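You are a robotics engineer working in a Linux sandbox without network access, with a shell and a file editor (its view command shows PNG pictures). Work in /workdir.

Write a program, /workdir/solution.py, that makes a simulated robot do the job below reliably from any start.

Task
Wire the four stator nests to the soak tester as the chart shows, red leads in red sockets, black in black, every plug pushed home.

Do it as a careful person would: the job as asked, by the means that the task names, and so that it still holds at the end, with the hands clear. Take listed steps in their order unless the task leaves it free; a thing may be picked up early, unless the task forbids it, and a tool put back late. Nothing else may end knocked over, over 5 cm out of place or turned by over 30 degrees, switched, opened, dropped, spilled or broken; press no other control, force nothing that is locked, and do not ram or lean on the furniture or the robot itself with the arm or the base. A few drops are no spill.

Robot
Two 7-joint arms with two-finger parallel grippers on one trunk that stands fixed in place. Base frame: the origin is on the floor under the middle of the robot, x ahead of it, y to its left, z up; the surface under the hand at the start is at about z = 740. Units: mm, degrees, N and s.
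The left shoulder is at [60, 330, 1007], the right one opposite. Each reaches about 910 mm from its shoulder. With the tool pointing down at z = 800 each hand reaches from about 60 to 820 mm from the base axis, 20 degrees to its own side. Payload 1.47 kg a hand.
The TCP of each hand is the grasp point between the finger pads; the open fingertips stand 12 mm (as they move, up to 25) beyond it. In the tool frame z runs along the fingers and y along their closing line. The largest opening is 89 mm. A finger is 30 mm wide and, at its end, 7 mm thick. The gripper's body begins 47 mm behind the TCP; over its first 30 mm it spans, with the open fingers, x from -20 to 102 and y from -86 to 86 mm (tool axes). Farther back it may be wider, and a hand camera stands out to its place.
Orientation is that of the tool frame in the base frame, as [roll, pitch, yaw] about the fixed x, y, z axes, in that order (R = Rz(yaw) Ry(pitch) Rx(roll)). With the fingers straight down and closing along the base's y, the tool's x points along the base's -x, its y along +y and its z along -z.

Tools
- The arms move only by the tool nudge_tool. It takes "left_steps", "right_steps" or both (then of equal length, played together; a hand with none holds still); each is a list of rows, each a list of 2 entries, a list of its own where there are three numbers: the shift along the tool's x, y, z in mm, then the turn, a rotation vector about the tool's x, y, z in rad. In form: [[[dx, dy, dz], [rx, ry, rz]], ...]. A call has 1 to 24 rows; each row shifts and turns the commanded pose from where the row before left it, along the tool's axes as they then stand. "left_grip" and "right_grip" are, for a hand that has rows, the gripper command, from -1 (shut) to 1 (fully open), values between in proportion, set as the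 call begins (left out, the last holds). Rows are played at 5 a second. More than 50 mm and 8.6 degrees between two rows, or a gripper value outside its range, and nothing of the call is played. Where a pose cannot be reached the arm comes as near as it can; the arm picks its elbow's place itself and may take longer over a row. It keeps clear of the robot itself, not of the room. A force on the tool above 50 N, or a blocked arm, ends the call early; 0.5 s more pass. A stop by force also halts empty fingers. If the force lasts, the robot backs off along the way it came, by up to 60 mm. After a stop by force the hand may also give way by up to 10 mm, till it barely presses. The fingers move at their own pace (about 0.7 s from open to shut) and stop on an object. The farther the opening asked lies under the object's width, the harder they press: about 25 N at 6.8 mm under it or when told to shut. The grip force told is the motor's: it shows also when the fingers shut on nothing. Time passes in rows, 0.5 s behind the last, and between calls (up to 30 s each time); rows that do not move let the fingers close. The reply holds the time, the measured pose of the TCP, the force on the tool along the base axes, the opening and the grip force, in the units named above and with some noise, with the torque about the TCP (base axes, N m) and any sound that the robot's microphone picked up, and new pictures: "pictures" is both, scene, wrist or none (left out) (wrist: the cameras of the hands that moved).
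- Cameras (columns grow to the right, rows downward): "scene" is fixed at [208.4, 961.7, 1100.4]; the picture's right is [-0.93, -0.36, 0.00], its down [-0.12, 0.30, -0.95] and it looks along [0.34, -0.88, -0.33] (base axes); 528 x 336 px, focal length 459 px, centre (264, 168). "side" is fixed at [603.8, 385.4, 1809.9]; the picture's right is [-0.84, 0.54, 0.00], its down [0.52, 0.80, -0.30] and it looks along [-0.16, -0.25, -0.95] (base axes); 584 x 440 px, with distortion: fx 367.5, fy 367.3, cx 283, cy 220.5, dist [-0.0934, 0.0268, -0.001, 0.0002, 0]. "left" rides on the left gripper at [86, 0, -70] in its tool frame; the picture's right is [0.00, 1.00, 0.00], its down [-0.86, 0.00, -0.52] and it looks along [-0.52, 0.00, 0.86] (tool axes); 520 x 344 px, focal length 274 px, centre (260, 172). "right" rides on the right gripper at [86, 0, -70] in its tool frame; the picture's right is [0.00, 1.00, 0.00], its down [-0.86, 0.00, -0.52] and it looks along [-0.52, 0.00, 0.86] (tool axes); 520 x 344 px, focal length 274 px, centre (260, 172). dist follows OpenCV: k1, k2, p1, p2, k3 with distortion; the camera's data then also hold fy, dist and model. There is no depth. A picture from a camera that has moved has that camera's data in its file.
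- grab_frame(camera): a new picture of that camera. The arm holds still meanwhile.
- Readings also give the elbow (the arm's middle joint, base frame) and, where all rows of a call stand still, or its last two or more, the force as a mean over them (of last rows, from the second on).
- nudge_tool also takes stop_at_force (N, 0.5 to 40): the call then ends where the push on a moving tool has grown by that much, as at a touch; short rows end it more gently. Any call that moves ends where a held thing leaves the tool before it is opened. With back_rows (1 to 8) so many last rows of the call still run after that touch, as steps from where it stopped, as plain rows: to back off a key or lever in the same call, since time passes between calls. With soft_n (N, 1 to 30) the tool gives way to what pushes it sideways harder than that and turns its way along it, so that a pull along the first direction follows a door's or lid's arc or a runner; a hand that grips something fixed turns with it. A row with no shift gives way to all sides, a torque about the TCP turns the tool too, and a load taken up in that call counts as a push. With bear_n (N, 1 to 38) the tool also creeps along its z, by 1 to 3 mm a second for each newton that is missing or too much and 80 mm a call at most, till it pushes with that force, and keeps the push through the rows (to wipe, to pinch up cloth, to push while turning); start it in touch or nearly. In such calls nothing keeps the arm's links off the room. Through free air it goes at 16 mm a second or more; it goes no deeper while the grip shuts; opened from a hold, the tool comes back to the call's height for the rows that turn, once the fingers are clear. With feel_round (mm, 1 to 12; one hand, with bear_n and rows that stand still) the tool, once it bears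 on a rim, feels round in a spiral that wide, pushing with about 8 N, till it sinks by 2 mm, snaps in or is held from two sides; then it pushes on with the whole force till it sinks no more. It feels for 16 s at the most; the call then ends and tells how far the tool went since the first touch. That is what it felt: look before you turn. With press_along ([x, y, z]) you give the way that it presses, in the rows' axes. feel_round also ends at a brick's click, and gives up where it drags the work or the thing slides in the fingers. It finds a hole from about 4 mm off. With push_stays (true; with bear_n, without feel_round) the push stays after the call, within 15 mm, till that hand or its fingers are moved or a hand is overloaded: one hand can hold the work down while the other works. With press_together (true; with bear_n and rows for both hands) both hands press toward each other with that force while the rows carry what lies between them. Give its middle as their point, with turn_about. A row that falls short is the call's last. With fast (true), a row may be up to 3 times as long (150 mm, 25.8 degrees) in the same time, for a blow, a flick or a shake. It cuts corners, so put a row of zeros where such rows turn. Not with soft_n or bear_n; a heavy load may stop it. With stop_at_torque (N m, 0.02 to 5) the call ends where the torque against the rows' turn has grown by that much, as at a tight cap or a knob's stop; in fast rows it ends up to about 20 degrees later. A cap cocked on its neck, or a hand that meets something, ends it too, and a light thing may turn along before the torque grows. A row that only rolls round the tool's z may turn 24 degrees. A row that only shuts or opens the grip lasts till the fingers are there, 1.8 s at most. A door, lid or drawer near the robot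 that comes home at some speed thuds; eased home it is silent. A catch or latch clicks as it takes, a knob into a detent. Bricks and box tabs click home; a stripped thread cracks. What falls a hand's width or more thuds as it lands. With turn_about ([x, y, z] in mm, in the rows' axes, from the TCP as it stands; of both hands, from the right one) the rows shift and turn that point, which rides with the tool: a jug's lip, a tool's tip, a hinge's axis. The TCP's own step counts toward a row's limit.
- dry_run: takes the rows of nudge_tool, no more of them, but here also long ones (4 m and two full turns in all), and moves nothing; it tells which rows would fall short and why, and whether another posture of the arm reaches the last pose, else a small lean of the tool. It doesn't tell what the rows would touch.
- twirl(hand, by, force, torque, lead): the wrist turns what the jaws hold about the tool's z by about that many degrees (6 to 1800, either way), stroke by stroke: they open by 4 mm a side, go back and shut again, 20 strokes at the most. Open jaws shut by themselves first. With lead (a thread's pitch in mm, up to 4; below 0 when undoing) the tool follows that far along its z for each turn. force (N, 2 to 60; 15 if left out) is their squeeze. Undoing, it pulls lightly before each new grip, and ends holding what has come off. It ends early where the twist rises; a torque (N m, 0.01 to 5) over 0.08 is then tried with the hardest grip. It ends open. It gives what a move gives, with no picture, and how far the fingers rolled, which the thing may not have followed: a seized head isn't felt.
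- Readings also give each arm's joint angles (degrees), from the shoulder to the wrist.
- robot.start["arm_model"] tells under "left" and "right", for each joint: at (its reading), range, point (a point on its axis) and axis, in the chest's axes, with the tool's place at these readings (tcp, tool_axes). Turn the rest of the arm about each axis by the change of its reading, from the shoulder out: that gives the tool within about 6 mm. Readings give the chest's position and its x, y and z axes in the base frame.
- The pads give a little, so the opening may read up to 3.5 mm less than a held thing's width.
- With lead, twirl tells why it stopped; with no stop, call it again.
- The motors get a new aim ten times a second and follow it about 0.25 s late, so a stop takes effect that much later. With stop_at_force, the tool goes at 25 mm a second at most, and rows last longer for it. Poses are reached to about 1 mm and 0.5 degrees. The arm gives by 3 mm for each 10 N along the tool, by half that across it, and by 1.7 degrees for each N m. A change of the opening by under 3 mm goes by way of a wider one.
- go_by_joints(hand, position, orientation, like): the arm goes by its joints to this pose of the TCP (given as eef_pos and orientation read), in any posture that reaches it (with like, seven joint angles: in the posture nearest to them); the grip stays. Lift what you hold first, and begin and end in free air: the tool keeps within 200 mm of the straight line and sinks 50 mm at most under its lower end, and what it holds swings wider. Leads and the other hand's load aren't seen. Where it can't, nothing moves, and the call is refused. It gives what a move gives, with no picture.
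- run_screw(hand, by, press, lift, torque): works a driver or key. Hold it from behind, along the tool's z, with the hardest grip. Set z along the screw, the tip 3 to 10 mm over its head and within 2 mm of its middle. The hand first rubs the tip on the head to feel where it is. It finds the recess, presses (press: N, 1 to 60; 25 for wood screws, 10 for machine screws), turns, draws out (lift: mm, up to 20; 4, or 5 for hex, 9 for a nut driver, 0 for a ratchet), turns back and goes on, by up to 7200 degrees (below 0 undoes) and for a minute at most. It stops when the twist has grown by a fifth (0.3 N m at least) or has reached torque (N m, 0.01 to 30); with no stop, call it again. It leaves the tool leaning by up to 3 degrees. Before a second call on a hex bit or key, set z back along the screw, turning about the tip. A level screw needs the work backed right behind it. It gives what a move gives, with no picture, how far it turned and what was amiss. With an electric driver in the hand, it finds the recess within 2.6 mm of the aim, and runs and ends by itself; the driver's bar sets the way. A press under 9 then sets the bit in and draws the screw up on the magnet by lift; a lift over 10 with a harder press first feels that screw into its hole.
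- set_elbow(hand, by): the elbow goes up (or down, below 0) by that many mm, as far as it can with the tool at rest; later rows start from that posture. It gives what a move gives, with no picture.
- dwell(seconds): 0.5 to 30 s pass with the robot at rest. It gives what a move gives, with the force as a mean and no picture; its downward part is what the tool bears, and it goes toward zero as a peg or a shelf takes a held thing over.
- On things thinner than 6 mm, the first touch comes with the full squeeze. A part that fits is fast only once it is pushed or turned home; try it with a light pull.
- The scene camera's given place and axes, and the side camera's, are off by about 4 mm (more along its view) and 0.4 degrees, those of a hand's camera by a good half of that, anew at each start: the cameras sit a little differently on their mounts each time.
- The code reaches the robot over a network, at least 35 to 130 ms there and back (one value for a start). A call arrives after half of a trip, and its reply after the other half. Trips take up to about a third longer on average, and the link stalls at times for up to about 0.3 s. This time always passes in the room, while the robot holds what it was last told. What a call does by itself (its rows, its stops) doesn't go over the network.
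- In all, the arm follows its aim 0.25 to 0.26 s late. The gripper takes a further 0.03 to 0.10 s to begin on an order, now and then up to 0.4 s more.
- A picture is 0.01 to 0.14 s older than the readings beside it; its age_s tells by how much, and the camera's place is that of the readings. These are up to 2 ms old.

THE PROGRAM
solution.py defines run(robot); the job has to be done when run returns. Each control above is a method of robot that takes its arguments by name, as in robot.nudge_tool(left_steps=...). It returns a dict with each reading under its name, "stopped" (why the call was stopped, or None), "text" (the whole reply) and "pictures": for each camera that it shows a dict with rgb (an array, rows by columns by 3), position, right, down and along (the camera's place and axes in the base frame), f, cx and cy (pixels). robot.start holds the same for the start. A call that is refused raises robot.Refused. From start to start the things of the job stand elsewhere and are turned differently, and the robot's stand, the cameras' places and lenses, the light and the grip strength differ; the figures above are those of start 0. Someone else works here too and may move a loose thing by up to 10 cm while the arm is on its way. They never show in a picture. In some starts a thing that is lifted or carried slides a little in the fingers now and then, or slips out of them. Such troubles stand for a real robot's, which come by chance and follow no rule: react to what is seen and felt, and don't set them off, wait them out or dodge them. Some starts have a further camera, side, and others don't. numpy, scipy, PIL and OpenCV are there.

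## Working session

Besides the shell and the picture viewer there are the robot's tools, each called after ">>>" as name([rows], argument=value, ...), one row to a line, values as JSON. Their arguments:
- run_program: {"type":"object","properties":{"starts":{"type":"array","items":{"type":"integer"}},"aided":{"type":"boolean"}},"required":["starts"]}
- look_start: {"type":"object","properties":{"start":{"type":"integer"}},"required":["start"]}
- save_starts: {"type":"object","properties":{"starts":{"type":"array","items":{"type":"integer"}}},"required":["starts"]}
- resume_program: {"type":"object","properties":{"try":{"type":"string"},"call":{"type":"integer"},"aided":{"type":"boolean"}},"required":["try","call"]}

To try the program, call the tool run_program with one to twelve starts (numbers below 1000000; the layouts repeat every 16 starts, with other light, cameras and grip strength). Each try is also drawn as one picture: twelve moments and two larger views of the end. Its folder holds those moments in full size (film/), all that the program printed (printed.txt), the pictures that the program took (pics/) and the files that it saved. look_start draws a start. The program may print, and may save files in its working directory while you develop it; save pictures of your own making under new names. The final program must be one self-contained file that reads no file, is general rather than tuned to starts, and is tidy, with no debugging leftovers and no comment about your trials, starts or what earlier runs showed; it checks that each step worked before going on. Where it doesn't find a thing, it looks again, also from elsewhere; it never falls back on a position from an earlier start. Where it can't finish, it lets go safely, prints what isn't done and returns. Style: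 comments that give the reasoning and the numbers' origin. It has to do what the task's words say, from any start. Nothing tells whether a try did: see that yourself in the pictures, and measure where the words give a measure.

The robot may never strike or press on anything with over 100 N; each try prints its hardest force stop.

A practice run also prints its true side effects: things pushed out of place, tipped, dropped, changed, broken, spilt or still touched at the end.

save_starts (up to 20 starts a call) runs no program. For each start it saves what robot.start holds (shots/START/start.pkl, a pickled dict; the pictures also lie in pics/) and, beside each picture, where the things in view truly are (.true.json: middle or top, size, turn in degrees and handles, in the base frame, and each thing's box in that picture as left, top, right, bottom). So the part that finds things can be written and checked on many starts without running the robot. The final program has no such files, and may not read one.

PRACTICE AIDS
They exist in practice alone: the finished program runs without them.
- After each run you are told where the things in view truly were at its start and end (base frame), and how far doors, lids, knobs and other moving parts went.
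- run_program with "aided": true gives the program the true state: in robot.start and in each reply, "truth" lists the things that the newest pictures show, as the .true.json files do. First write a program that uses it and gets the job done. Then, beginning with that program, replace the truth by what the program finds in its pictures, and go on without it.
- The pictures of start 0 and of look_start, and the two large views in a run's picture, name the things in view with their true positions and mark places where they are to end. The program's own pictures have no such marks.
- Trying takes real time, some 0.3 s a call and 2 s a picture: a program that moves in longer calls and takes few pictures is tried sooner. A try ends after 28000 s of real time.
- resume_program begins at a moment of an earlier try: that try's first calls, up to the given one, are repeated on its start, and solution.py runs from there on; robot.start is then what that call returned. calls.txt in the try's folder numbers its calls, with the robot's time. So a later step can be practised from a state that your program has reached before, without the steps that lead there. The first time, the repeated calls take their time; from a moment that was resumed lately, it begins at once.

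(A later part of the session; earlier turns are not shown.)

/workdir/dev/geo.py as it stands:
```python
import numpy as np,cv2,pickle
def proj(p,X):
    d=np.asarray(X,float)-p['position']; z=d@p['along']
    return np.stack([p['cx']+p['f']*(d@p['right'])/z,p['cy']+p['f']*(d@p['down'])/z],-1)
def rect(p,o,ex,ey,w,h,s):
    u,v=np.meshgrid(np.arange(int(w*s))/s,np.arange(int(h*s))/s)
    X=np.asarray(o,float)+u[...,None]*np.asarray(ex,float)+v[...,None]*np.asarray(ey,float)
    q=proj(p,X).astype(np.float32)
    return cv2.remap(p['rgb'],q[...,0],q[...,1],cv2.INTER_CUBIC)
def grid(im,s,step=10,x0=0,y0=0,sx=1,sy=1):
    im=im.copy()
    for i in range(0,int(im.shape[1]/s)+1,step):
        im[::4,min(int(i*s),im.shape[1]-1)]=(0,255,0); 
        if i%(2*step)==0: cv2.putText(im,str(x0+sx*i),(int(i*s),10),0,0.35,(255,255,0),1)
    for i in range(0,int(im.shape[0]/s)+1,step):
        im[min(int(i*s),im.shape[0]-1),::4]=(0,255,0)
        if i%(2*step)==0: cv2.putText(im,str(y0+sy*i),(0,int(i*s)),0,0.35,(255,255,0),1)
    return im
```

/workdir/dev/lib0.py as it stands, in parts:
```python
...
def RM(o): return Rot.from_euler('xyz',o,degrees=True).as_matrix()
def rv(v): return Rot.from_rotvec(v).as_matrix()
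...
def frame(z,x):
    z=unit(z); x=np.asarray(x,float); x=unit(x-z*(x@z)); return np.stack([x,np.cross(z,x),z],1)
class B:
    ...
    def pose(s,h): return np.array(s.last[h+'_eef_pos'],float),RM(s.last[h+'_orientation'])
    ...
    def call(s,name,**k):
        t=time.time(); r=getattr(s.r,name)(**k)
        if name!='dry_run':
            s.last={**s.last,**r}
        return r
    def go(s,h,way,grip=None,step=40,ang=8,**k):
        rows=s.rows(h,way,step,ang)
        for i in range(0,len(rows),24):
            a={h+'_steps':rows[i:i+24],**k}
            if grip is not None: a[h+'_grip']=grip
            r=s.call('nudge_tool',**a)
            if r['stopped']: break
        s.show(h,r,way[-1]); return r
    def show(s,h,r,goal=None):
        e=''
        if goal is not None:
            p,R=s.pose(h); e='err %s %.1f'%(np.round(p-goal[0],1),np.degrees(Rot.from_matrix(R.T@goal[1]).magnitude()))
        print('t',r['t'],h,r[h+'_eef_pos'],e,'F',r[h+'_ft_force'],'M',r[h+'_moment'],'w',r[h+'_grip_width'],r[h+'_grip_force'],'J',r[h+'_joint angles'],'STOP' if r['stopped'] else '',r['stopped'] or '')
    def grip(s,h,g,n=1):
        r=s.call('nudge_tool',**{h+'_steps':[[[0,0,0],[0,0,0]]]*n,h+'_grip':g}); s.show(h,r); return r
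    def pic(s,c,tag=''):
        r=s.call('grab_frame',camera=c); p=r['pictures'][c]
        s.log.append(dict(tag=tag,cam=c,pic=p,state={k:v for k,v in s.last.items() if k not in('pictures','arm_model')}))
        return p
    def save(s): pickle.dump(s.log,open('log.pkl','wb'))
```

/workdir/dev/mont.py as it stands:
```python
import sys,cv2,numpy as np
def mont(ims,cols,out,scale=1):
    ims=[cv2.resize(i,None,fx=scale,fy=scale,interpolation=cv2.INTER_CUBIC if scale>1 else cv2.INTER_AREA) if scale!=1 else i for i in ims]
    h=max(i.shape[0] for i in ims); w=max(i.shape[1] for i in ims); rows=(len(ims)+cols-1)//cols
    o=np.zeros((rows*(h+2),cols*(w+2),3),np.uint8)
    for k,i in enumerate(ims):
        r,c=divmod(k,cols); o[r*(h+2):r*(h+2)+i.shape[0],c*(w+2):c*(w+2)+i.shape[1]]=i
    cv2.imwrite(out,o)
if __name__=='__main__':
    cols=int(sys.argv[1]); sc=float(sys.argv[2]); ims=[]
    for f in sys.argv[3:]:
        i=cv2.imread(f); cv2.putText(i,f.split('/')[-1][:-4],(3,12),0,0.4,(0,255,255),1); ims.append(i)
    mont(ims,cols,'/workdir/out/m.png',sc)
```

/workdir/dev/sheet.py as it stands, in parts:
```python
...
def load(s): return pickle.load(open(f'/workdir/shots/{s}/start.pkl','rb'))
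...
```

View /workdir/out/m.png

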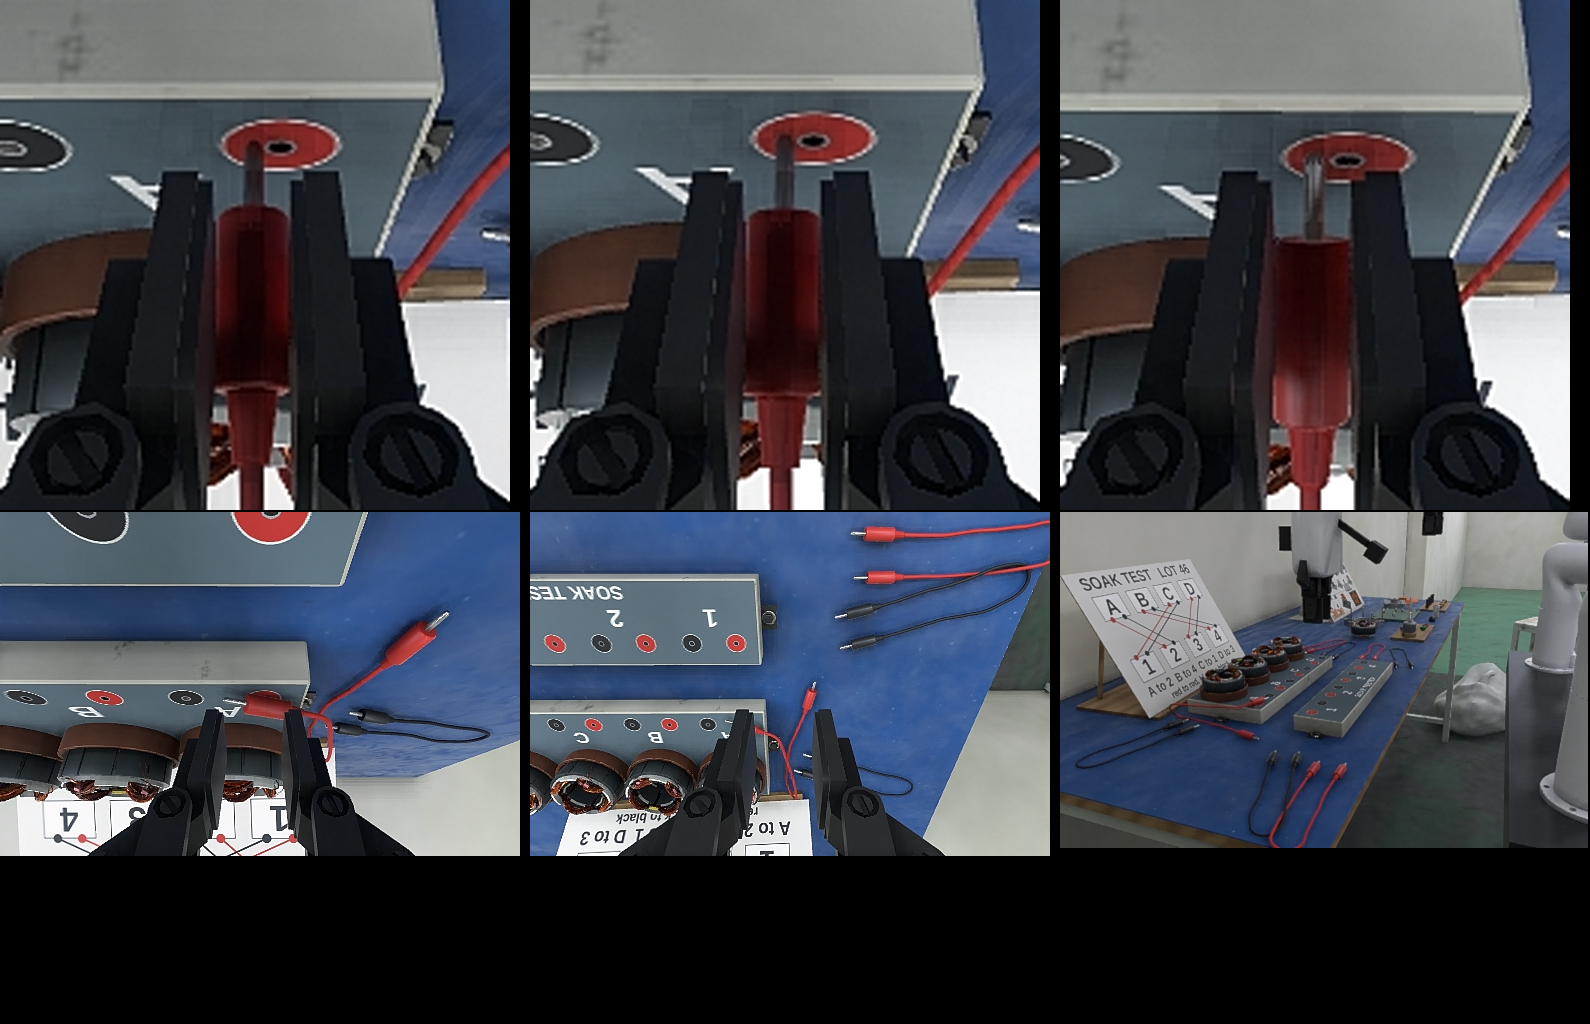

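```bash
cd /workdir; cat > dev/e3.py <<'E'
def G(w): return w/89*2-1
def run(robot):
    b=B(robot); t0=time.time(); h='left'; Z=np.array([0,0,1.])
    p,R=b.pose(h)
    def rel(d,n=2,**k):
        r=b.call('nudge_tool',left_steps=[[(R.T@np.array(d,float)).tolist(),[0,0,0]]]+[[[0,0,0],[0,0,0]]]*n,**k); b.show(h,r)
        ex=[l for l in r['text'].split('\n') if not l.startswith(('left','right','chest','t:'))]
        if ex: print(ex)
        return r
    rel([0,3.7,0])
    for i in range(14):
        r=rel([0,0,-2])
        if i in(1,4): b.pic(h)
        if r[h+'_ft_force'][2]>17: break
    b.pic(h)
    b.grip(h,G(26),3)
    p,R=b.pose(h)
    b.go(h,[(p-R[:,2]*40,R)]); b.pic(h)
    b.go(h,[(p+[-130,60,170],frame([0,0,-1],[-1,0,0]))]); b.pic(h); b.pic('scene'); b.pic('side')
    b.save()
E
cat dev/lib0.py dev/e3.py > solution.py
```

```text
(no output)
```

>>> resume_program(try="003_start0", call=23)

```text
start 0: the program ran to its end; ended at 43 s after 25 calls; force stops 0; side effects: none; picture: runs/005_start0/film.png
truly, at the start (base frame, mm): red lead middle [416.0, 498.0, 744.0]; red plug middle [400.0, 386.0, 746.0], turned 178.0 degrees; red plug middle [440.0, 394.0, 746.0], turned -180.0 degrees; black lead middle [454.0, -290.0, 743.0]; black plug middle [403.0, -192.0, 746.0], turned 13.0 degrees; black plug middle [441.0, -182.0, 746.0], turned -159.0 degrees; red lead middle [534.0, -317.0, 743.0]; red plug middle [508.0, -215.0, 746.0], turned -151.0 degrees; red plug middle [545.0, -205.0, 746.0], turned -6.0 degrees; black lead middle [465.0, 485.0, 744.0]; black plug middle [477.0, 377.0, 746.0], turned 16.0 degrees; black plug middle [514.0, 387.0, 746.0], turned 17.0 degrees; red lead middle [650.0, 430.0, 743.0]; red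 plug middle [599.0, 333.0, 746.0], turned -12.0 degrees; red plug middle [635.0, 322.0, 746.0], turned 98.0 degrees; black lead middle [629.0, -307.0, 743.0]
truly, at the end (base frame, mm): red lead middle [416.0, 498.0, 744.0]; red plug middle [400.0, 386.0, 746.0], turned 178.0 degrees; red plug middle [440.0, 394.0, 746.0], turned -180.0 degrees; black lead middle [454.0, -290.0, 743.0]; black plug middle [403.0, -192.0, 746.0], turned 13.0 degrees; black plug middle [441.0, -182.0, 746.0], turned -159.0 degrees; red lead middle [534.0, -317.0, 743.0]; red plug middle [508.0, -215.0, 746.0], turned -151.0 degrees; red plug middle [545.0, -205.0, 746.0], turned -6.0 degrees; black lead middle [465.0, 485.0, 744.0]; black plug middle [477.0, 377.0, 746.0], turned 16.0 degrees; black plug middle [514.0, 387.0, 746.0], turned 17.0 degrees; red lead middle [687.0, 271.0, 790.0]; red plug middle [590.0, 322.0, 746.0], turned 76.0 degrees; red plug middle [617.0, 243.0, 782.0], turned -176.0 degrees; black lead middle [629.0, -307.0, 743.0]
03] w 12.3 25.1 J [28.5, 17.9, -20.3, 136.9, -13.7, -3.4, -155.5]  
t 22.2 left [595.1, 241.8, 816.5]  F [0.1, -0.6, 0.2] M [0.04, 0.02, -0.03] w 12.3 24.9 J [28.6, 18.6, -20.3, 136.8, -13.6, -3.8, -155.3]  
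t 23.4 left [594.3, 241.6, 815.1]  F [0.0, 0.2, -0.2] M [-0.04, -0.04, 0.0] w 12.3 24.6 J [28.9, 18.7, -20.5, 136.9, -13.7, -4.1, -155.1]  
t 24.7 left [595.5, 241.8, 812.9]  F [0.8, -0.3, 1.1] M [-0.01, -0.01, 0.01] w 12.3 24.8 J [28.6, 19.2, -20.3, 136.7, -13.7, -4.5, -155.1]  
t 25.8 left [595.4, 241.7, 812.6]  F [0.0, 0.1, 2.6] M [0.03, -0.1, 0.03] w 12.3 25.2 J [29.2, 19.4, -20.9, 136.9, -13.7, -5.0, -154.9]  
t 27.0 left [596.1, 242.4, 809.8]  F [2.0, 2.0, 2.4] M [0.02, -0.16, 0.03] w 12.3 24.8 J [29.3, 20.0, -21.1, 136.7, -13.7, -5.6, -154.7]  
t 28.3 left [596.0, 242.2, 808.7]  F [0.8, 2.2, 4.0] M [0.08, -0.1, 0.01] w 12.3 25.2 J [29.6, 20.3, -21.3, 136.7, -13.7, -5.7, -154.5]  
t 29.5 left [596.4, 242.2, 806.2]  F [1.7, 3.2, 3.1] M [0.07, -0.09, 0.03] w 12.3 24.5 J [29.5, 20.7, -21.2, 136.6, -13.6, -6.0, -154.4]  
t 30.6 left [596.2, 242.4, 805.3]  F [1.0, 2.5, 4.6] M [0.07, -0.1, 0.04] w 12.3 24.8 J [29.5, 20.9, -21.3, 136.6, -13.6, -6.2, -154.4]  
t 32.0 left [596.0, 242.4, 804.3]  F [-0.6, 2.4, 8.2] M [0.11, -0.07, 0.07] w 12.3 24.7 J [29.6, 21.1, -21.4, 136.7, -13.6, -6.5, -154.3]  
t 33.2 left [596.2, 242.5, 803.5]  F [-2.6, 2.5, 9.8] M [0.13, -0.11, 0.1] w 12.3 24.8 J [29.6, 21.3, -21.4, 136.7, -13.6, -6.8, -154.2]  
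t 34.4 left [596.6, 242.2, 802.9]  F [-2.3, 3.0, 10.9] M [0.1, -0.09, 0.05] w 12.3 24.9 J [29.7, 21.5, -21.5, 136.7, -13.6, -7.1, -154.2]  
t 35.6 left [596.5, 242.3, 798.8]  F [0.4, 2.6, 9.0] M [0.1, -0.18, 0.09] w 12.3 24.3 J [29.7, 22.2, -21.5, 136.6, -13.6, -7.7, -154.0]  
['heard: snap']
t 36.7 left [596.5, 242.3, 798.7]  F [-1.4, 2.8, 10.4] M [0.07, -0.13, 0.06] w 12.3 24.9 J [29.7, 22.2, -21.5, 136.6, -13.6, -7.8, -154.0]  
t 37.9 left [596.5, 242.4, 798.7]  F [-5.5, 2.7, 14.8] M [0.04, -0.09, 0.04] w 12.3 25.0 J [29.4, 22.2, -21.2, 136.6, -13.7, -7.8, -154.0]  
t 39.8 left [596.7, 242.3, 798.8]  F [-1.5, 0.1, 1.2] M [0.01, 0.03, -0.02] w 26.1 0.5 J [29.2, 22.1, -21.1, 136.6, -13.9, -7.7, -153.9]  
t 40.7 left [574.5, 241.5, 826.6] err [-1.8 -0.8 -6.6] 0.7 F [-0.1, 0.2, -0.1] M [0.02, -0.02, 0.0] w 26.1 0.1 J [35.1, 14.5, -26.4, 141.0, -15.0, -3.7, -153.5]  
t 42.4 left [465.6, 299.9, 965.2] err [-1.1 -2.4 -3.6] 0.3 F [0.5, 0.5, -0.1] M [-0.01, 0.0, 0.02] w 26.1 0.1 J [24.8, -12.7, -19.3, 130.0, -4.8, 61.8, -171.9]
```

```bash
cd /workdir; python3 - <<'E'
import sys,glob; sys.path.insert(0,'dev')
from geo import *; from mont import mont
L=pickle.load(open('runs/005_start0/log.pkl','rb'))
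ims=[cv2.resize(e['pic']['rgb'][140:310,170:340,::-1],None,fx=3,fy=3,interpolation=cv2.INTER_CUBIC) for e in L[:3]]+[e['pic']['rgb'][...,::-1] for e in L[3:6]]
mont(ims,3,'out/m.png')
E
```

```text
(no output)
```

View /workdir/out/m.png

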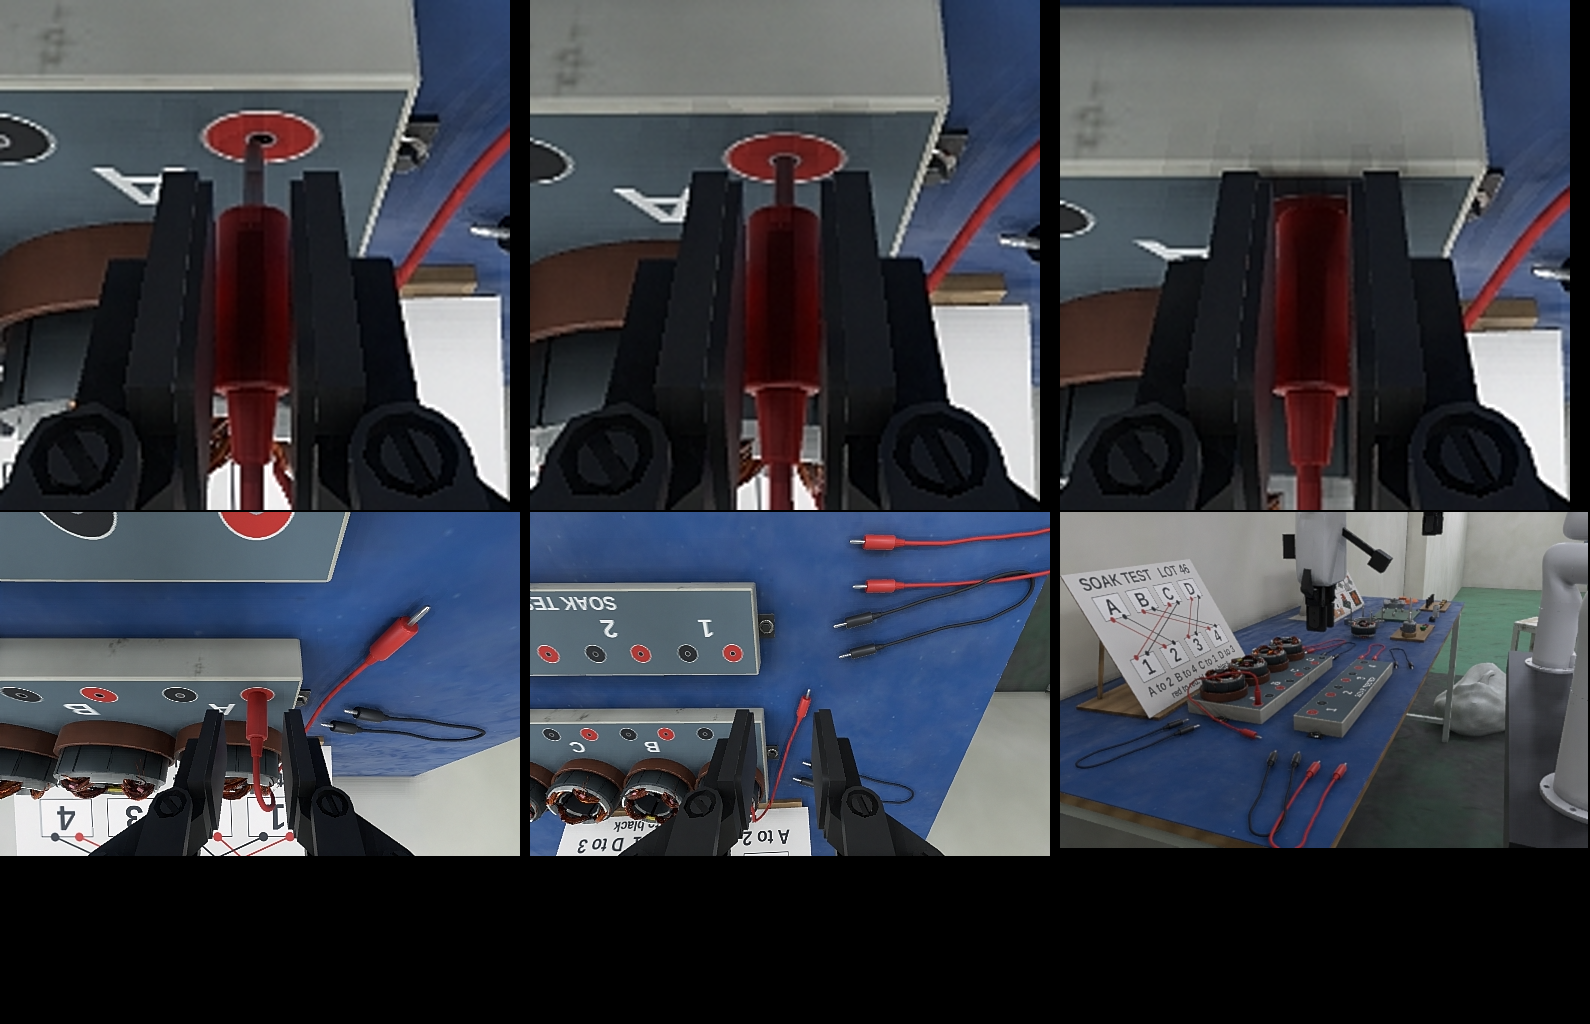

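```bash
cd /workdir
cat > dev/e4.py <<'E'
def look(at,dist,yaw,tilt):
    # camera looks at 'at'; yaw: direction from target to camera; tilt from the vertical
    yaw,tilt=np.radians([yaw,tilt]); u=np.array([np.cos(yaw),np.sin(yaw),0]); Z=np.array([0,0,1.])
    al=-(np.sin(tilt)*u+np.cos(tilt)*Z); up=np.cos(tilt)*u-np.sin(tilt)*Z
    c,s=np.cos(np.radians(31.1)),np.sin(np.radians(31.1))
    R=frame(c*al+s*up,c*up-s*al)
    return np.array(at)-al*dist-R@[86,0,-70],R
def run(robot):
    b=B(robot); t0=time.time()
    b.go('right',[([400,-400,1050],frame([0,0,-1],[-1,0,0]))])
    for h,sg in(('left',1),('right',-1)):
        for dy,dist,yaw,tilt in [(0,330,180,10),(90,220,180,5),(-90,220,180,30),(60,220,225,0),(60,220,270,10),(100,260,270,-20),(0,220,270,45),(0,200,225,55),(100,200,180,55)]:
            g=look([560,70+sg*dy,768],dist,sg*yaw,tilt)
            b.go(h,[g]); b.pic(h)
        b.go(h,[([400,sg*400,1050],frame([0,0,-1],[-1,0,0]))])
    print('real',time.time()-t0)
    b.save()
E
cat dev/lib0.py dev/e4.py > solution.py; python3 - <<'E'
import json
for s in range(16):
    T=json.load(open(f'/workdir/shots/{s}/pics/000_left.true.json'))['things']
    print(s,sorted(set(t['centre'][2] for t in T if 'plug' in t['name'])),set(tuple(t['size']) for t in T if 'size' in t),set(t['name'] for t in T))
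E
```

```text
0 [746.0] {(12.0, 12.0, 52.0)} {'black plug', 'red lead', 'black lead', 'red plug'}
1 [746.0] {(12.0, 12.0, 52.0)} {'black plug', 'red lead', 'black lead', 'red plug'}
2 [746.0] {(12.0, 12.0, 52.0)} {'black plug', 'red lead', 'black lead', 'red plug'}
3 [746.0] {(12.0, 12.0, 52.0)} {'black plug', 'red lead', 'black lead', 'red plug'}
4 [746.0] {(12.0, 12.0, 52.0)} {'black plug', 'red lead', 'black lead', 'red plug'}
5 [746.0] {(12.0, 12.0, 52.0)} {'black plug', 'red lead', 'black lead', 'red plug'}
6 [746.0] {(12.0, 12.0, 52.0)} {'black plug', 'red lead', 'black lead', 'red plug'}
7 [746.0] {(12.0, 12.0, 52.0)} {'black plug', 'red lead', 'black lead', 'red plug'}
8 [746.0] {(12.0, 12.0, 52.0)} {'black plug', 'red lead', 'black lead', 'red plug'}
9 [746.0] {(12.0, 12.0, 52.0)} {'black plug', 'red lead', 'black lead', 'red plug'}
10 [746.0] {(12.0, 12.0, 52.0)} {'black plug', 'red lead', 'black lead', 'red plug'}
11 [746.0] {(12.0, 12.0, 52.0)} {'black plug', 'red lead', 'black lead', 'red plug'}
12 [746.0] {(12.0, 12.0, 52.0)} {'black plug', 'red lead', 'black lead', 'red plug'}
13 [746.0] {(12.0, 12.0, 52.0)} {'black plug', 'red lead', 'black lead', 'red plug'}
14 [746.0] {(12.0, 12.0, 52.0)} {'black plug', 'red lead', 'black lead', 'red plug'}
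15 [746.0] {(12.0, 12.0, 52.0)} {'black plug', 'red lead', 'black lead', 'red plug'}
```

>>> run_program(starts=[0], aided=true)

```text
start 0: the program ran to its end; ended at 46 s after 39 calls; force stops 0; side effects: none; picture: runs/006_start0/film.png
truly, at the start (base frame, mm): red lead middle [416.0, 498.0, 744.0]; red plug middle [400.0, 386.0, 746.0], turned 178.0 degrees; red plug middle [440.0, 394.0, 746.0], turned -180.0 degrees; black lead middle [454.0, -290.0, 743.0]; black plug middle [403.0, -192.0, 746.0], turned 13.0 degrees; black plug middle [441.0, -182.0, 746.0], turned -159.0 degrees; red lead middle [534.0, -317.0, 743.0]; red plug middle [508.0, -215.0, 746.0], turned -151.0 degrees; red plug middle [545.0, -205.0, 746.0], turned -6.0 degrees; black lead middle [465.0, 485.0, 744.0]; black plug middle [477.0, 377.0, 746.0], turned 16.0 degrees; black plug middle [514.0, 387.0, 746.0], turned 17.0 degrees; red lead middle [650.0, 430.0, 743.0]; red plug middle [599.0, 333.0, 746.0], turned -12.0 degrees; red plug middle [635.0, 322.0, 746.0], turned 98.0 degrees; black lead middle [629.0, -307.0, 743.0]
truly, at the end (base frame, mm): red lead middle [416.0, 498.0, 744.0]; red plug middle [400.0, 386.0, 746.0], turned 178.0 degrees; red plug middle [440.0, 394.0, 746.0], turned -180.0 degrees; black lead middle [454.0, -290.0, 743.0]; black plug middle [403.0, -192.0, 746.0], turned 13.0 degrees; black plug middle [441.0, -182.0, 746.0], turned -159.0 degrees; red lead middle [534.0, -317.0, 743.0]; red plug middle [508.0, -215.0, 746.0], turned -151.0 degrees; red plug middle [545.0, -205.0, 746.0], turned -6.0 degrees; black lead middle [465.0, 485.0, 744.0]; black plug middle [477.0, 377.0, 746.0], turned 16.0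 degrees; black plug middle [514.0, 387.0, 746.0], turned 17.0 degrees; red lead middle [650.0, 430.0, 743.0]; red plug middle [599.0, 333.0, 746.0], turned -12.0 degrees; red plug middle [635.0, 322.0, 746.0], turned 98.0 degrees; black lead middle [629.0, -307.0, 743.0]
, -28.2, 114.5, 36.4, 52.8, -100.5]  
t 12.6 left [560.0, 258.0, 902.0] err [ 0.  -0.5  0.6] 0.5 F [0.2, -0.6, -0.4] M [0.0, -0.01, 0.01] w 89.1 0.0 J [13.7, 21.5, -28.6, 112.3, 60.9, 79.4, -134.6]  
t 15.8 left [562.2, 16.1, 874.7] err [ 2.2  1.4 -1.6] 0.3 F [0.8, -0.2, -0.1] M [-0.01, -0.01, 0.02] w 89.1 0.1 J [58.2, 38.9, -30.4, 82.4, 7.2, 70.8, -60.3]  
t 18.4 left [519.6, 29.3, 854.5] err [-0.2 -0.5  0.9] 0.2 F [0.3, -0.3, 0.8] M [-0.01, -0.03, 0.03] w 89.1 0.1 J [68.8, 24.8, -30.8, 110.9, -15.9, 46.5, -83.6]  
t 20.3 left [501.2, 168.3, 854.9] err [-2.  -1.7  1.3] 0.3 F [-0.1, -0.2, -0.5] M [0.01, -0.02, 0.02] w 89.1 0.0 J [54.9, 0.8, -35.7, 145.0, -32.5, 13.6, -130.6]  
t 22.5 left [401.6, 401.2, 1048.8] err [ 1.6  1.2 -1.2] 0.4 F [0.4, -0.3, 0.0] M [0.0, -0.02, -0.01] w 89.1 0.2 J [44.7, -37.6, -42.1, 126.6, -24.0, 83.6, -167.9]  
t 26.0 right [546.1, 29.8, 1002.4] err [-11.6 -40.2   5.7] 2.0 F [0.3, -0.2, -0.9] M [-0.02, 0.02, 0.0] w 88.6 0.1 J [37.1, 59.2, -28.1, 21.1, 34.2, 118.7, -149.4]  
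t 27.9 right [585.6, -18.9, 885.3] err [-1.7  1.1 -1.2] 0.3 F [0.9, 0.3, -0.5] M [-0.02, 0.03, 0.0] w 88.6 0.0 J [27.6, 66.6, -8.1, 26.2, 18.6, 111.0, -154.2]  
t 29.7 right [535.1, 160.1, 887.0] err [0.5 0.1 0.1] 0.3 F [-0.2, -1.1, 0.1] M [-0.02, -0.05, -0.03] w 88.6 0.1 J [50.7, 51.1, -10.1, 54.7, 9.2, 75.8, -138.0]  
t 31.8 right [585.0, -17.0, 882.8] err [-1.5 -0.5 -0.8] 0.2 F [0.4, -0.2, -0.1] M [0.03, 0.01, -0.01] w 88.6 0.1 J [28.2, 43.7, -12.5, 70.7, 36.3, 84.1, -126.8]  
t 33.6 right [561.0, -10.2, 889.2] err [ 1.  -3.4  0.8] 0.3 F [-1.0, -0.6, 0.7] M [0.04, 0.01, 0.03] w 88.6 0.2 J [45.2, 23.4, -20.5, 104.3, 36.0, 49.2, -85.8]  
t 35.8 right [559.8, -115.6, 901.1] err [-0.2  2.9 -0.3] 0.3 F [0.2, 0.2, -0.4] M [0.01, 0.0, 0.02] w 88.6 0.1 J [24.9, 18.9, -20.5, 115.5, 67.7, 65.2, -125.8]  
t 39.2 right [561.5, 119.4, 878.3] err [ 1.5 -5.9  2. ] 1.4 F [0.3, 0.0, -0.1] M [-0.02, 0.03, 0.0] w 88.6 0.0 J [52.4, 65.2, -25.1, 32.3, 12.9, 93.0, -50.7]  
t 41.0 right [517.3, 110.6, 853.2] err [-2.5  0.4 -0.4] 0.2 F [0.6, 0.0, -1.2] M [0.0, -0.01, 0.02] w 88.6 0.1 J [71.0, 44.2, -27.6, 79.7, -5.8, 62.0, -82.3]  
t 42.9 right [502.6, -29.8, 855.7] err [-0.6  0.2  2.1] 0.1 F [-0.3, -0.7, -0.4] M [0.0, 0.03, 0.0] w 88.6 0.1 J [62.7, 13.1, -26.7, 129.4, -24.1, 21.4, -121.1]  
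t 45.8 right [399.1, -400.2, 1049.2] err [-0.9 -0.2 -0.8] 0.2 F [0.2, 0.9, -0.4] M [-0.06, 0.04, -0.02] w 88.6 0.0 J [45.7, -38.8, -42.2, 127.1, -25.1, 84.2, -166.8]  
real 58.79749512672424
```

```bash
cd /workdir; python3 dev/mont.py 5 0.6 $(ls runs/006_start0/pics/*.png | grep -v 000_); head -8 runs/006_start0/printed.txt | cut -c1-220
```

```text
t 2.0 right [399.5, -400.6, 1049.9] err [-0.5 -0.6 -0.1] 0.2 F [0.5, 0.5, 0.2] M [-0.07, -0.01, -0.01] w 88.6 0.0 J [47.4, -39.5, -43.3, 126.6, -25.8, 84.9, -166.2]  
t 3.6 left [556.6, 68.4, 995.5] err [-1.1 -1.6 -1.2] 0.2 F [0.2, -0.2, 0.1] M [-0.01, -0.02, -0.02] w 89.1 0.1 J [31.6, 38.2, -13.8, 57.7, 15.8, 104.6, -159.5]  
t 5.1 left [587.2, 159.6, 885.1] err [-0.1 -0.4 -1.4] 0.1 F [-1.0, -0.2, -0.6] M [0.02, -0.02, 0.0] w 89.1 0.1 J [24.5, 45.0, -16.0, 65.3, 16.0, 97.1, -171.4]  
t 6.9 left [534.6, -19.6, 887.6] err [-0.   0.4  0.7] 0.3 F [-0.3, -0.8, -0.8] M [0.02, -0.06, 0.0] w 89.1 0.0 J [48.6, 28.8, -15.3, 92.2, 8.9, 61.5, -149.2]  
t 9.1 left [588.5, 157.3, 886.0] err [2.  0.8 2.4] 0.3 F [0.6, -1.0, -0.9] M [-0.05, -0.01, 0.01] w 89.1 0.0 J [21.7, 37.1, -19.3, 81.2, 34.4, 86.8, -140.3]  
t 11.0 left [559.2, 148.2, 887.8] err [-0.8  1.4 -0.6] 0.3 F [-0.3, 0.1, -0.3] M [0.01, 0.01, 0.01] w 89.1 0.0 J [39.3, 16.0, -28.2, 114.5, 36.4, 52.8, -100.5]  
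t 12.6 left [560.0, 258.0, 902.0] err [ 0.  -0.5  0.6] 0.5 F [0.2, -0.6, -0.4] M [0.0, -0.01, 0.01] w 89.1 0.0 J [13.7, 21.5, -28.6, 112.3, 60.9, 79.4, -134.6]  
t 15.8 left [562.2, 16.1, 874.7] err [ 2.2  1.4 -1.6] 0.3 F [0.8, -0.2, -0.1] M [-0.01, -0.01, 0.02] w 89.1 0.1 J [58.2, 38.9, -30.4, 82.4, 7.2, 70.8, -60.3]  
```

View /workdir/out/m.png

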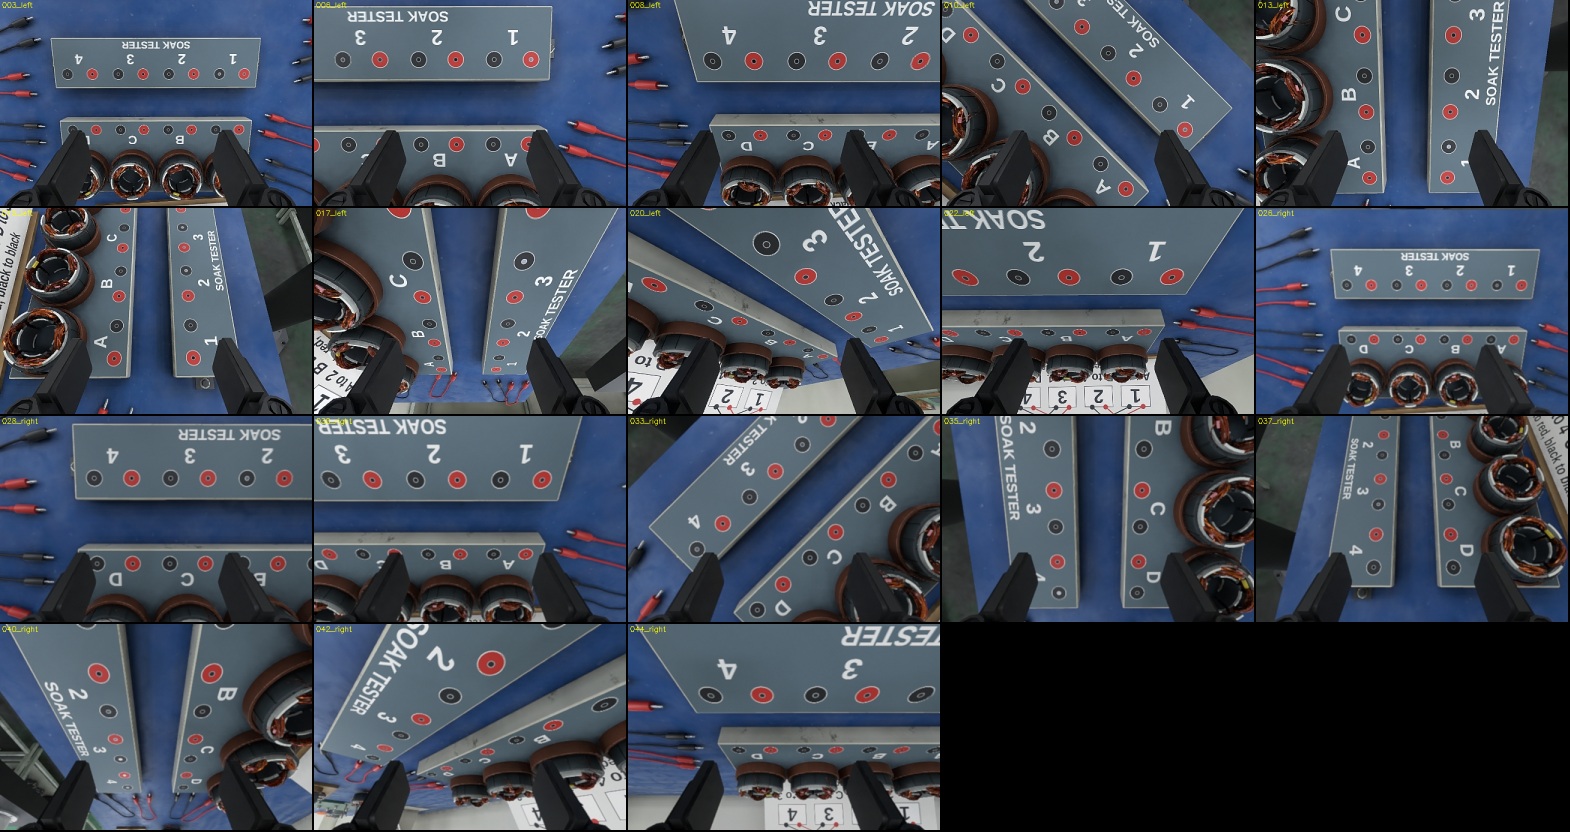

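```bash
cd /workdir; cat > dev/t_ba.py <<'E'
import sys; sys.path.insert(0,'dev')
from geo import *; from lib0 import *; from mont import mont
from scipy.optimize import least_squares
from scipy.ndimage import map_coordinates as mc
L=pickle.load(open('runs/006_start0/log.pkl','rb'))
def cam(p,d):
    R=np.stack([p['right'],p['down'],p['along']],1); U,_,V=np.linalg.svd(R); R=U@V
    R2=R@rv(d[3:6]); return dict(p,position=p['position']+R@d[:3],right=R2[:,0],down=R2[:,1],along=R2[:,2],f=p['f']+d[6],cx=p['cx']-.5,cy=p['cy']-.5)
def ring(p,c,r0=9.3,search=7):
    s=3; n=20
    im=rect(p,c-[n,n,0],[1,0,0],[0,1,0],2*n,2*n,s).astype(np.float32); g=im[...,1]
    k=int(12*s); yy,xx=np.mgrid[-k:k+1,-k:k+1]/s; r=np.hypot(xx,yy)
    T=np.where(r<r0-1,-1.,np.where(r<r0+.5,1.,0.)).astype(np.float32)
    m=cv2.matchTemplate(g,T,cv2.TM_CCOEFF_NORMED); _,q,_,loc=cv2.minMaxLoc(m)
    c=c+[(loc[0]+k)/s-n,(loc[1]+k)/s-n,0]
    G=p['rgb'][...,1].astype(float)
    for it in range(2):
        th=np.arange(48)*np.pi/24; rr=np.arange(r0-2.5,r0+2.5,.1); D=np.stack([np.cos(th),np.sin(th),0*th],1)
        uv=proj(p,c+D[:,None]*rr[None,:,None])
        if uv.min()<1 or uv[...,0].max()>518 or uv[...,1].max()>342: return None
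        pr=mc(G,[uv[...,1],uv[...,0]],order=1)
        from scipy.ndimage import gaussian_filter1d as gf
        gr=gf(pr,4,axis=1,order=1,mode='nearest'); w=np.maximum(gr-.5*gr.max(1,keepdims=True),0)
        if (w.sum(1)<=0).any(): return None
        rad=(w*rr).sum(1)/w.sum(1)
        A=np.c_[D[:,:2],np.ones(48),np.cos(2*th),np.sin(2*th)]; x=np.linalg.lstsq(A,rad,rcond=None)[0]; c=c+[x[0],x[1],0]
    return proj(p,c),q,x[2],np.std(rad-A@x)
S=np.array([[x,241-49*i,768] for x in(506,616.5) for i in range(8)],float)
d={'left':np.zeros(7),'right':np.zeros(7)}
for it in range(2):
    O=[]
    for v,e in enumerate(L):
        p=cam(e['pic'],d[e['cam']])
        for i,c in enumerate(S):
            if (c-p['position'])@p['along']<30: continue
            o=ring(p,c)
            if o and o[1]>.5 and o[3]<.25: O.append((v,i,*o[0],*o[1:]))
    O=np.array(O); print(len(O),np.round(np.percentile(O[:,4:],[5,50,95],axis=0),2))
    def res(x,ff):
        dd={'left':x[:7]*[1,1,1,1,1,1,ff],'right':x[7:14]*[1,1,1,1,1,1,ff]}; SS=x[14:].reshape(-1,3); out=[]
        for v,e in enumerate(L):
            o=O[O[:,0]==v]; out.append(proj(cam(e['pic'],dd[e['cam']]),SS[o[:,1].astype(int)])-o[:,2:4])
        return np.concatenate(out).ravel()
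    for ff in(1,0):
        r=least_squares(res,np.r_[d['left'],d['right'],S.ravel()],args=(ff,),loss='soft_l1',f_scale=.5,x_scale='jac')
        print('f',ff,'rms',np.std(r.fun),np.round(r.x[:14]*np.tile([1,1,1,57.3,57.3,57.3,1],2),2))
    d={'left':r.x[:7]*[1,1,1,1,1,1,0],'right':r.x[7:14]*[1,1,1,1,1,1,0]}; S=r.x[14:].reshape(-1,3)
print(np.round(S,2))
R=r.fun.reshape(-1,2)
for v,e in enumerate(L):
    m=O[:,0]==v; p=cam(e['pic'],d[e['cam']]); h=e['cam']; T=np.array(e['state'][h+'_eef_pos']); Q=RM(e['state'][h+'_orientation'])
    print(v,m.sum(),np.round(R[m].mean(0),2),np.round(R[m].std(0),2),e['pic']['age_s'],np.round(Q.T@(e['pic']['position']-T),1),np.round(Q.T@(p['position']-T),1),np.round(Q.T@p['along'],3))
E
python3 dev/t_ba.py
```

```text
57 [[0.5  8.83 0.04]
 [0.54 9.15 0.09]
 [0.66 9.41 0.17]]
f 1 rms 0.17432031853637223 [-0.00000e+00 -2.54700e+01  7.90000e+00  1.23094e+03 -3.82187e+03
  5.78598e+03  2.55700e+01 -6.50000e-01 -3.84000e+00  1.03000e+00
 -3.60000e-01 -3.00000e-02 -2.20000e-01 -1.05000e+00]
f 0 rms 0.17763581166147782 [-0.00000e+00  6.01000e+00  1.01700e+01 -1.12867e+03 -1.22677e+03
  2.78266e+03  3.70800e+01 -7.10000e-01 -3.85000e+00  2.50000e-01
 -3.50000e-01 -2.00000e-02 -2.10000e-01 -3.92600e+01]
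77 [[0.51 8.72 0.04]
 [0.55 9.16 0.08]
 [0.69 9.33 0.17]]
f 1 rms 0.2442991210220397 [ 1.01000e+00  1.20000e+00  7.75000e+00 -1.12990e+03 -1.22247e+03
  2.77954e+03  5.68000e+00 -5.70000e-01 -3.60000e+00 -7.80000e-01
 -3.10000e-01 -5.00000e-02 -2.40000e-01  6.90000e-01]
f 0 rms 0.24629078944283728 [ 9.10000e-01  1.90000e+00  9.51000e+00 -1.12472e+03 -1.22128e+03
  2.78144e+03 -1.21000e+00 -5.40000e-01 -3.55000e+00 -3.40000e-01
 -3.00000e-01 -6.00000e-02 -2.40000e-01  0.00000e+00]
[[500.56 213.98 814.29]
 [501.63 181.58 796.54]
 [503.24 144.98 770.26]
 [503.42  96.77 769.5 ]
 [503.27  46.63 769.85]
 [503.3   -1.4  770.19]
 [503.38 -51.69 769.94]
 [503.48 -99.57 769.61]
 [617.12 244.32 768.97]
 [616.59 195.36 769.62]
 [616.48 145.14 770.2 ]
 [616.67  97.03 770.17]
 [616.72  46.84 769.98]
 [616.75  -1.2  770.23]
 [616.78 -51.32 770.33]
 [617.06 -99.51 769.69]]
0 0 [nan nan] [nan nan] 0.039 [ 85.   -0.9 -71.3] [ 78.5  -0.  -64.1] [-0.512  0.007  0.859]
1 0 [nan nan] [nan nan] 0.023 [ 85.3  -0.2 -71.5] [ 78.8   0.7 -64.3] [-0.511  0.006  0.859]
2 0 [nan nan] [nan nan] 0.048 [ 84.8  -0.9 -70.8] [ 78.3   0.  -63.6] [-0.512  0.006  0.859]
3 0 [nan nan] [nan nan] 0.026 [ 85.8  -1.2 -70.9] [ 79.3  -0.3 -63.7] [-0.512  0.007  0.859]
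4 0 [nan nan] [nan nan] 0.043 [ 86.8  -0.7 -70.9] [ 80.3   0.2 -63.7] [-0.512  0.005  0.859]
5 1 [-0.  0.] [0. 0.] 0.044 [ 86.3  -0.7 -69.9] [ 79.8   0.2 -62.8] [-0.512  0.007  0.859]
6 0 [nan nan] [nan nan] 0.022 [ 86.3  -0.8 -71.2] [ 79.8   0.1 -64.1] [-0.513  0.004  0.858]
7 0 [nan nan] [nan nan] 0.044 [ 85.4  -1.1 -70.7] [ 78.8  -0.2 -63.5] [-0.513  0.005  0.859]
8 0 [nan nan] [nan nan] 0.025 [ 84.6   0.2 -70.6] [ 78.    1.1 -63.5] [-0.512  0.008  0.859]
9 16 [0.03 0.02] [0.1  0.07] 0.035 [ 85.9  -0.3 -69.9] [ 89.1  -0.9 -68.4] [-0.521 -0.     0.853]
10 9 [-0.32  0.04] [0.14 0.08] 0.032 [ 85.9  -0.5 -69.9] [ 89.1  -1.  -68.4] [-0.522 -0.002  0.853]
11 9 [-0.16 -0.03] [0.27 0.21] 0.05 [ 86.7   0.6 -70.6] [ 89.9   0.  -69.1] [-0.521 -0.     0.854]
12 8 [-0.1  -0.41] [0.1  0.11] 0.034 [ 85.7  -0.6 -70.8] [ 88.9  -1.1 -69.2] [-0.522  0.     0.853]
13 7 [0.11 0.35] [0.08 0.17] 0.029 [ 86.4  -0.8 -70.3] [ 89.6  -1.4 -68.8] [-0.521 -0.002  0.854]
14 11 [-0.14  0.03] [0.08 0.15] 0.05 [ 85.5  -0.6 -70.4] [ 88.8  -1.1 -68.9] [-0.521 -0.     0.854]
15 6 [ 0.25 -0.14] [0.24 0.19] 0.035 [ 85.2  -0.2 -69.8] [ 88.4  -0.7 -68.3] [-0.521 -0.003  0.853]
16 6 [0.23 0.09] [0.08 0.25] 0.026 [ 86.2  -0.1 -70.4] [ 89.5  -0.6 -68.8] [-0.522 -0.003  0.853]
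17 4 [0.54 0.11] [0.2  0.04] 0.034 [ 85.9  -0.6 -70.2] [ 89.1  -1.1 -68.7] [-0.521 -0.005  0.854]/workdir/dev/t_ba.py:52: RuntimeWarning: Mean of empty slice.
  print(v,m.sum(),np.round(R[m].mean(0),2),np.round(R[m].std(0),2),e['pic']['age_s'],np.round(Q.T@(e['pic']['position']-T),1),np.round(Q.T@(p['position']-T),1),np.round(Q.T@p['along'],3))
numpy/_core/_methods.py:136: RuntimeWarning: invalid value encountered in divide
  ret = um.true_divide(
numpy/_core/_methods.py:222: RuntimeWarning: Degrees of freedom <= 0 for slice
  ret = _var(a, axis=axis, dtype=dtype, out=out, ddof=ddof,
numpy/_core/_methods.py:180: RuntimeWarning: invalid value encountered in divide
  arrmean = um.true_divide(arrmean, div, out=arrmean,
numpy/_core/_methods.py:211: RuntimeWarning: invalid value encountered in divide
  ret = um.true_divide(
```

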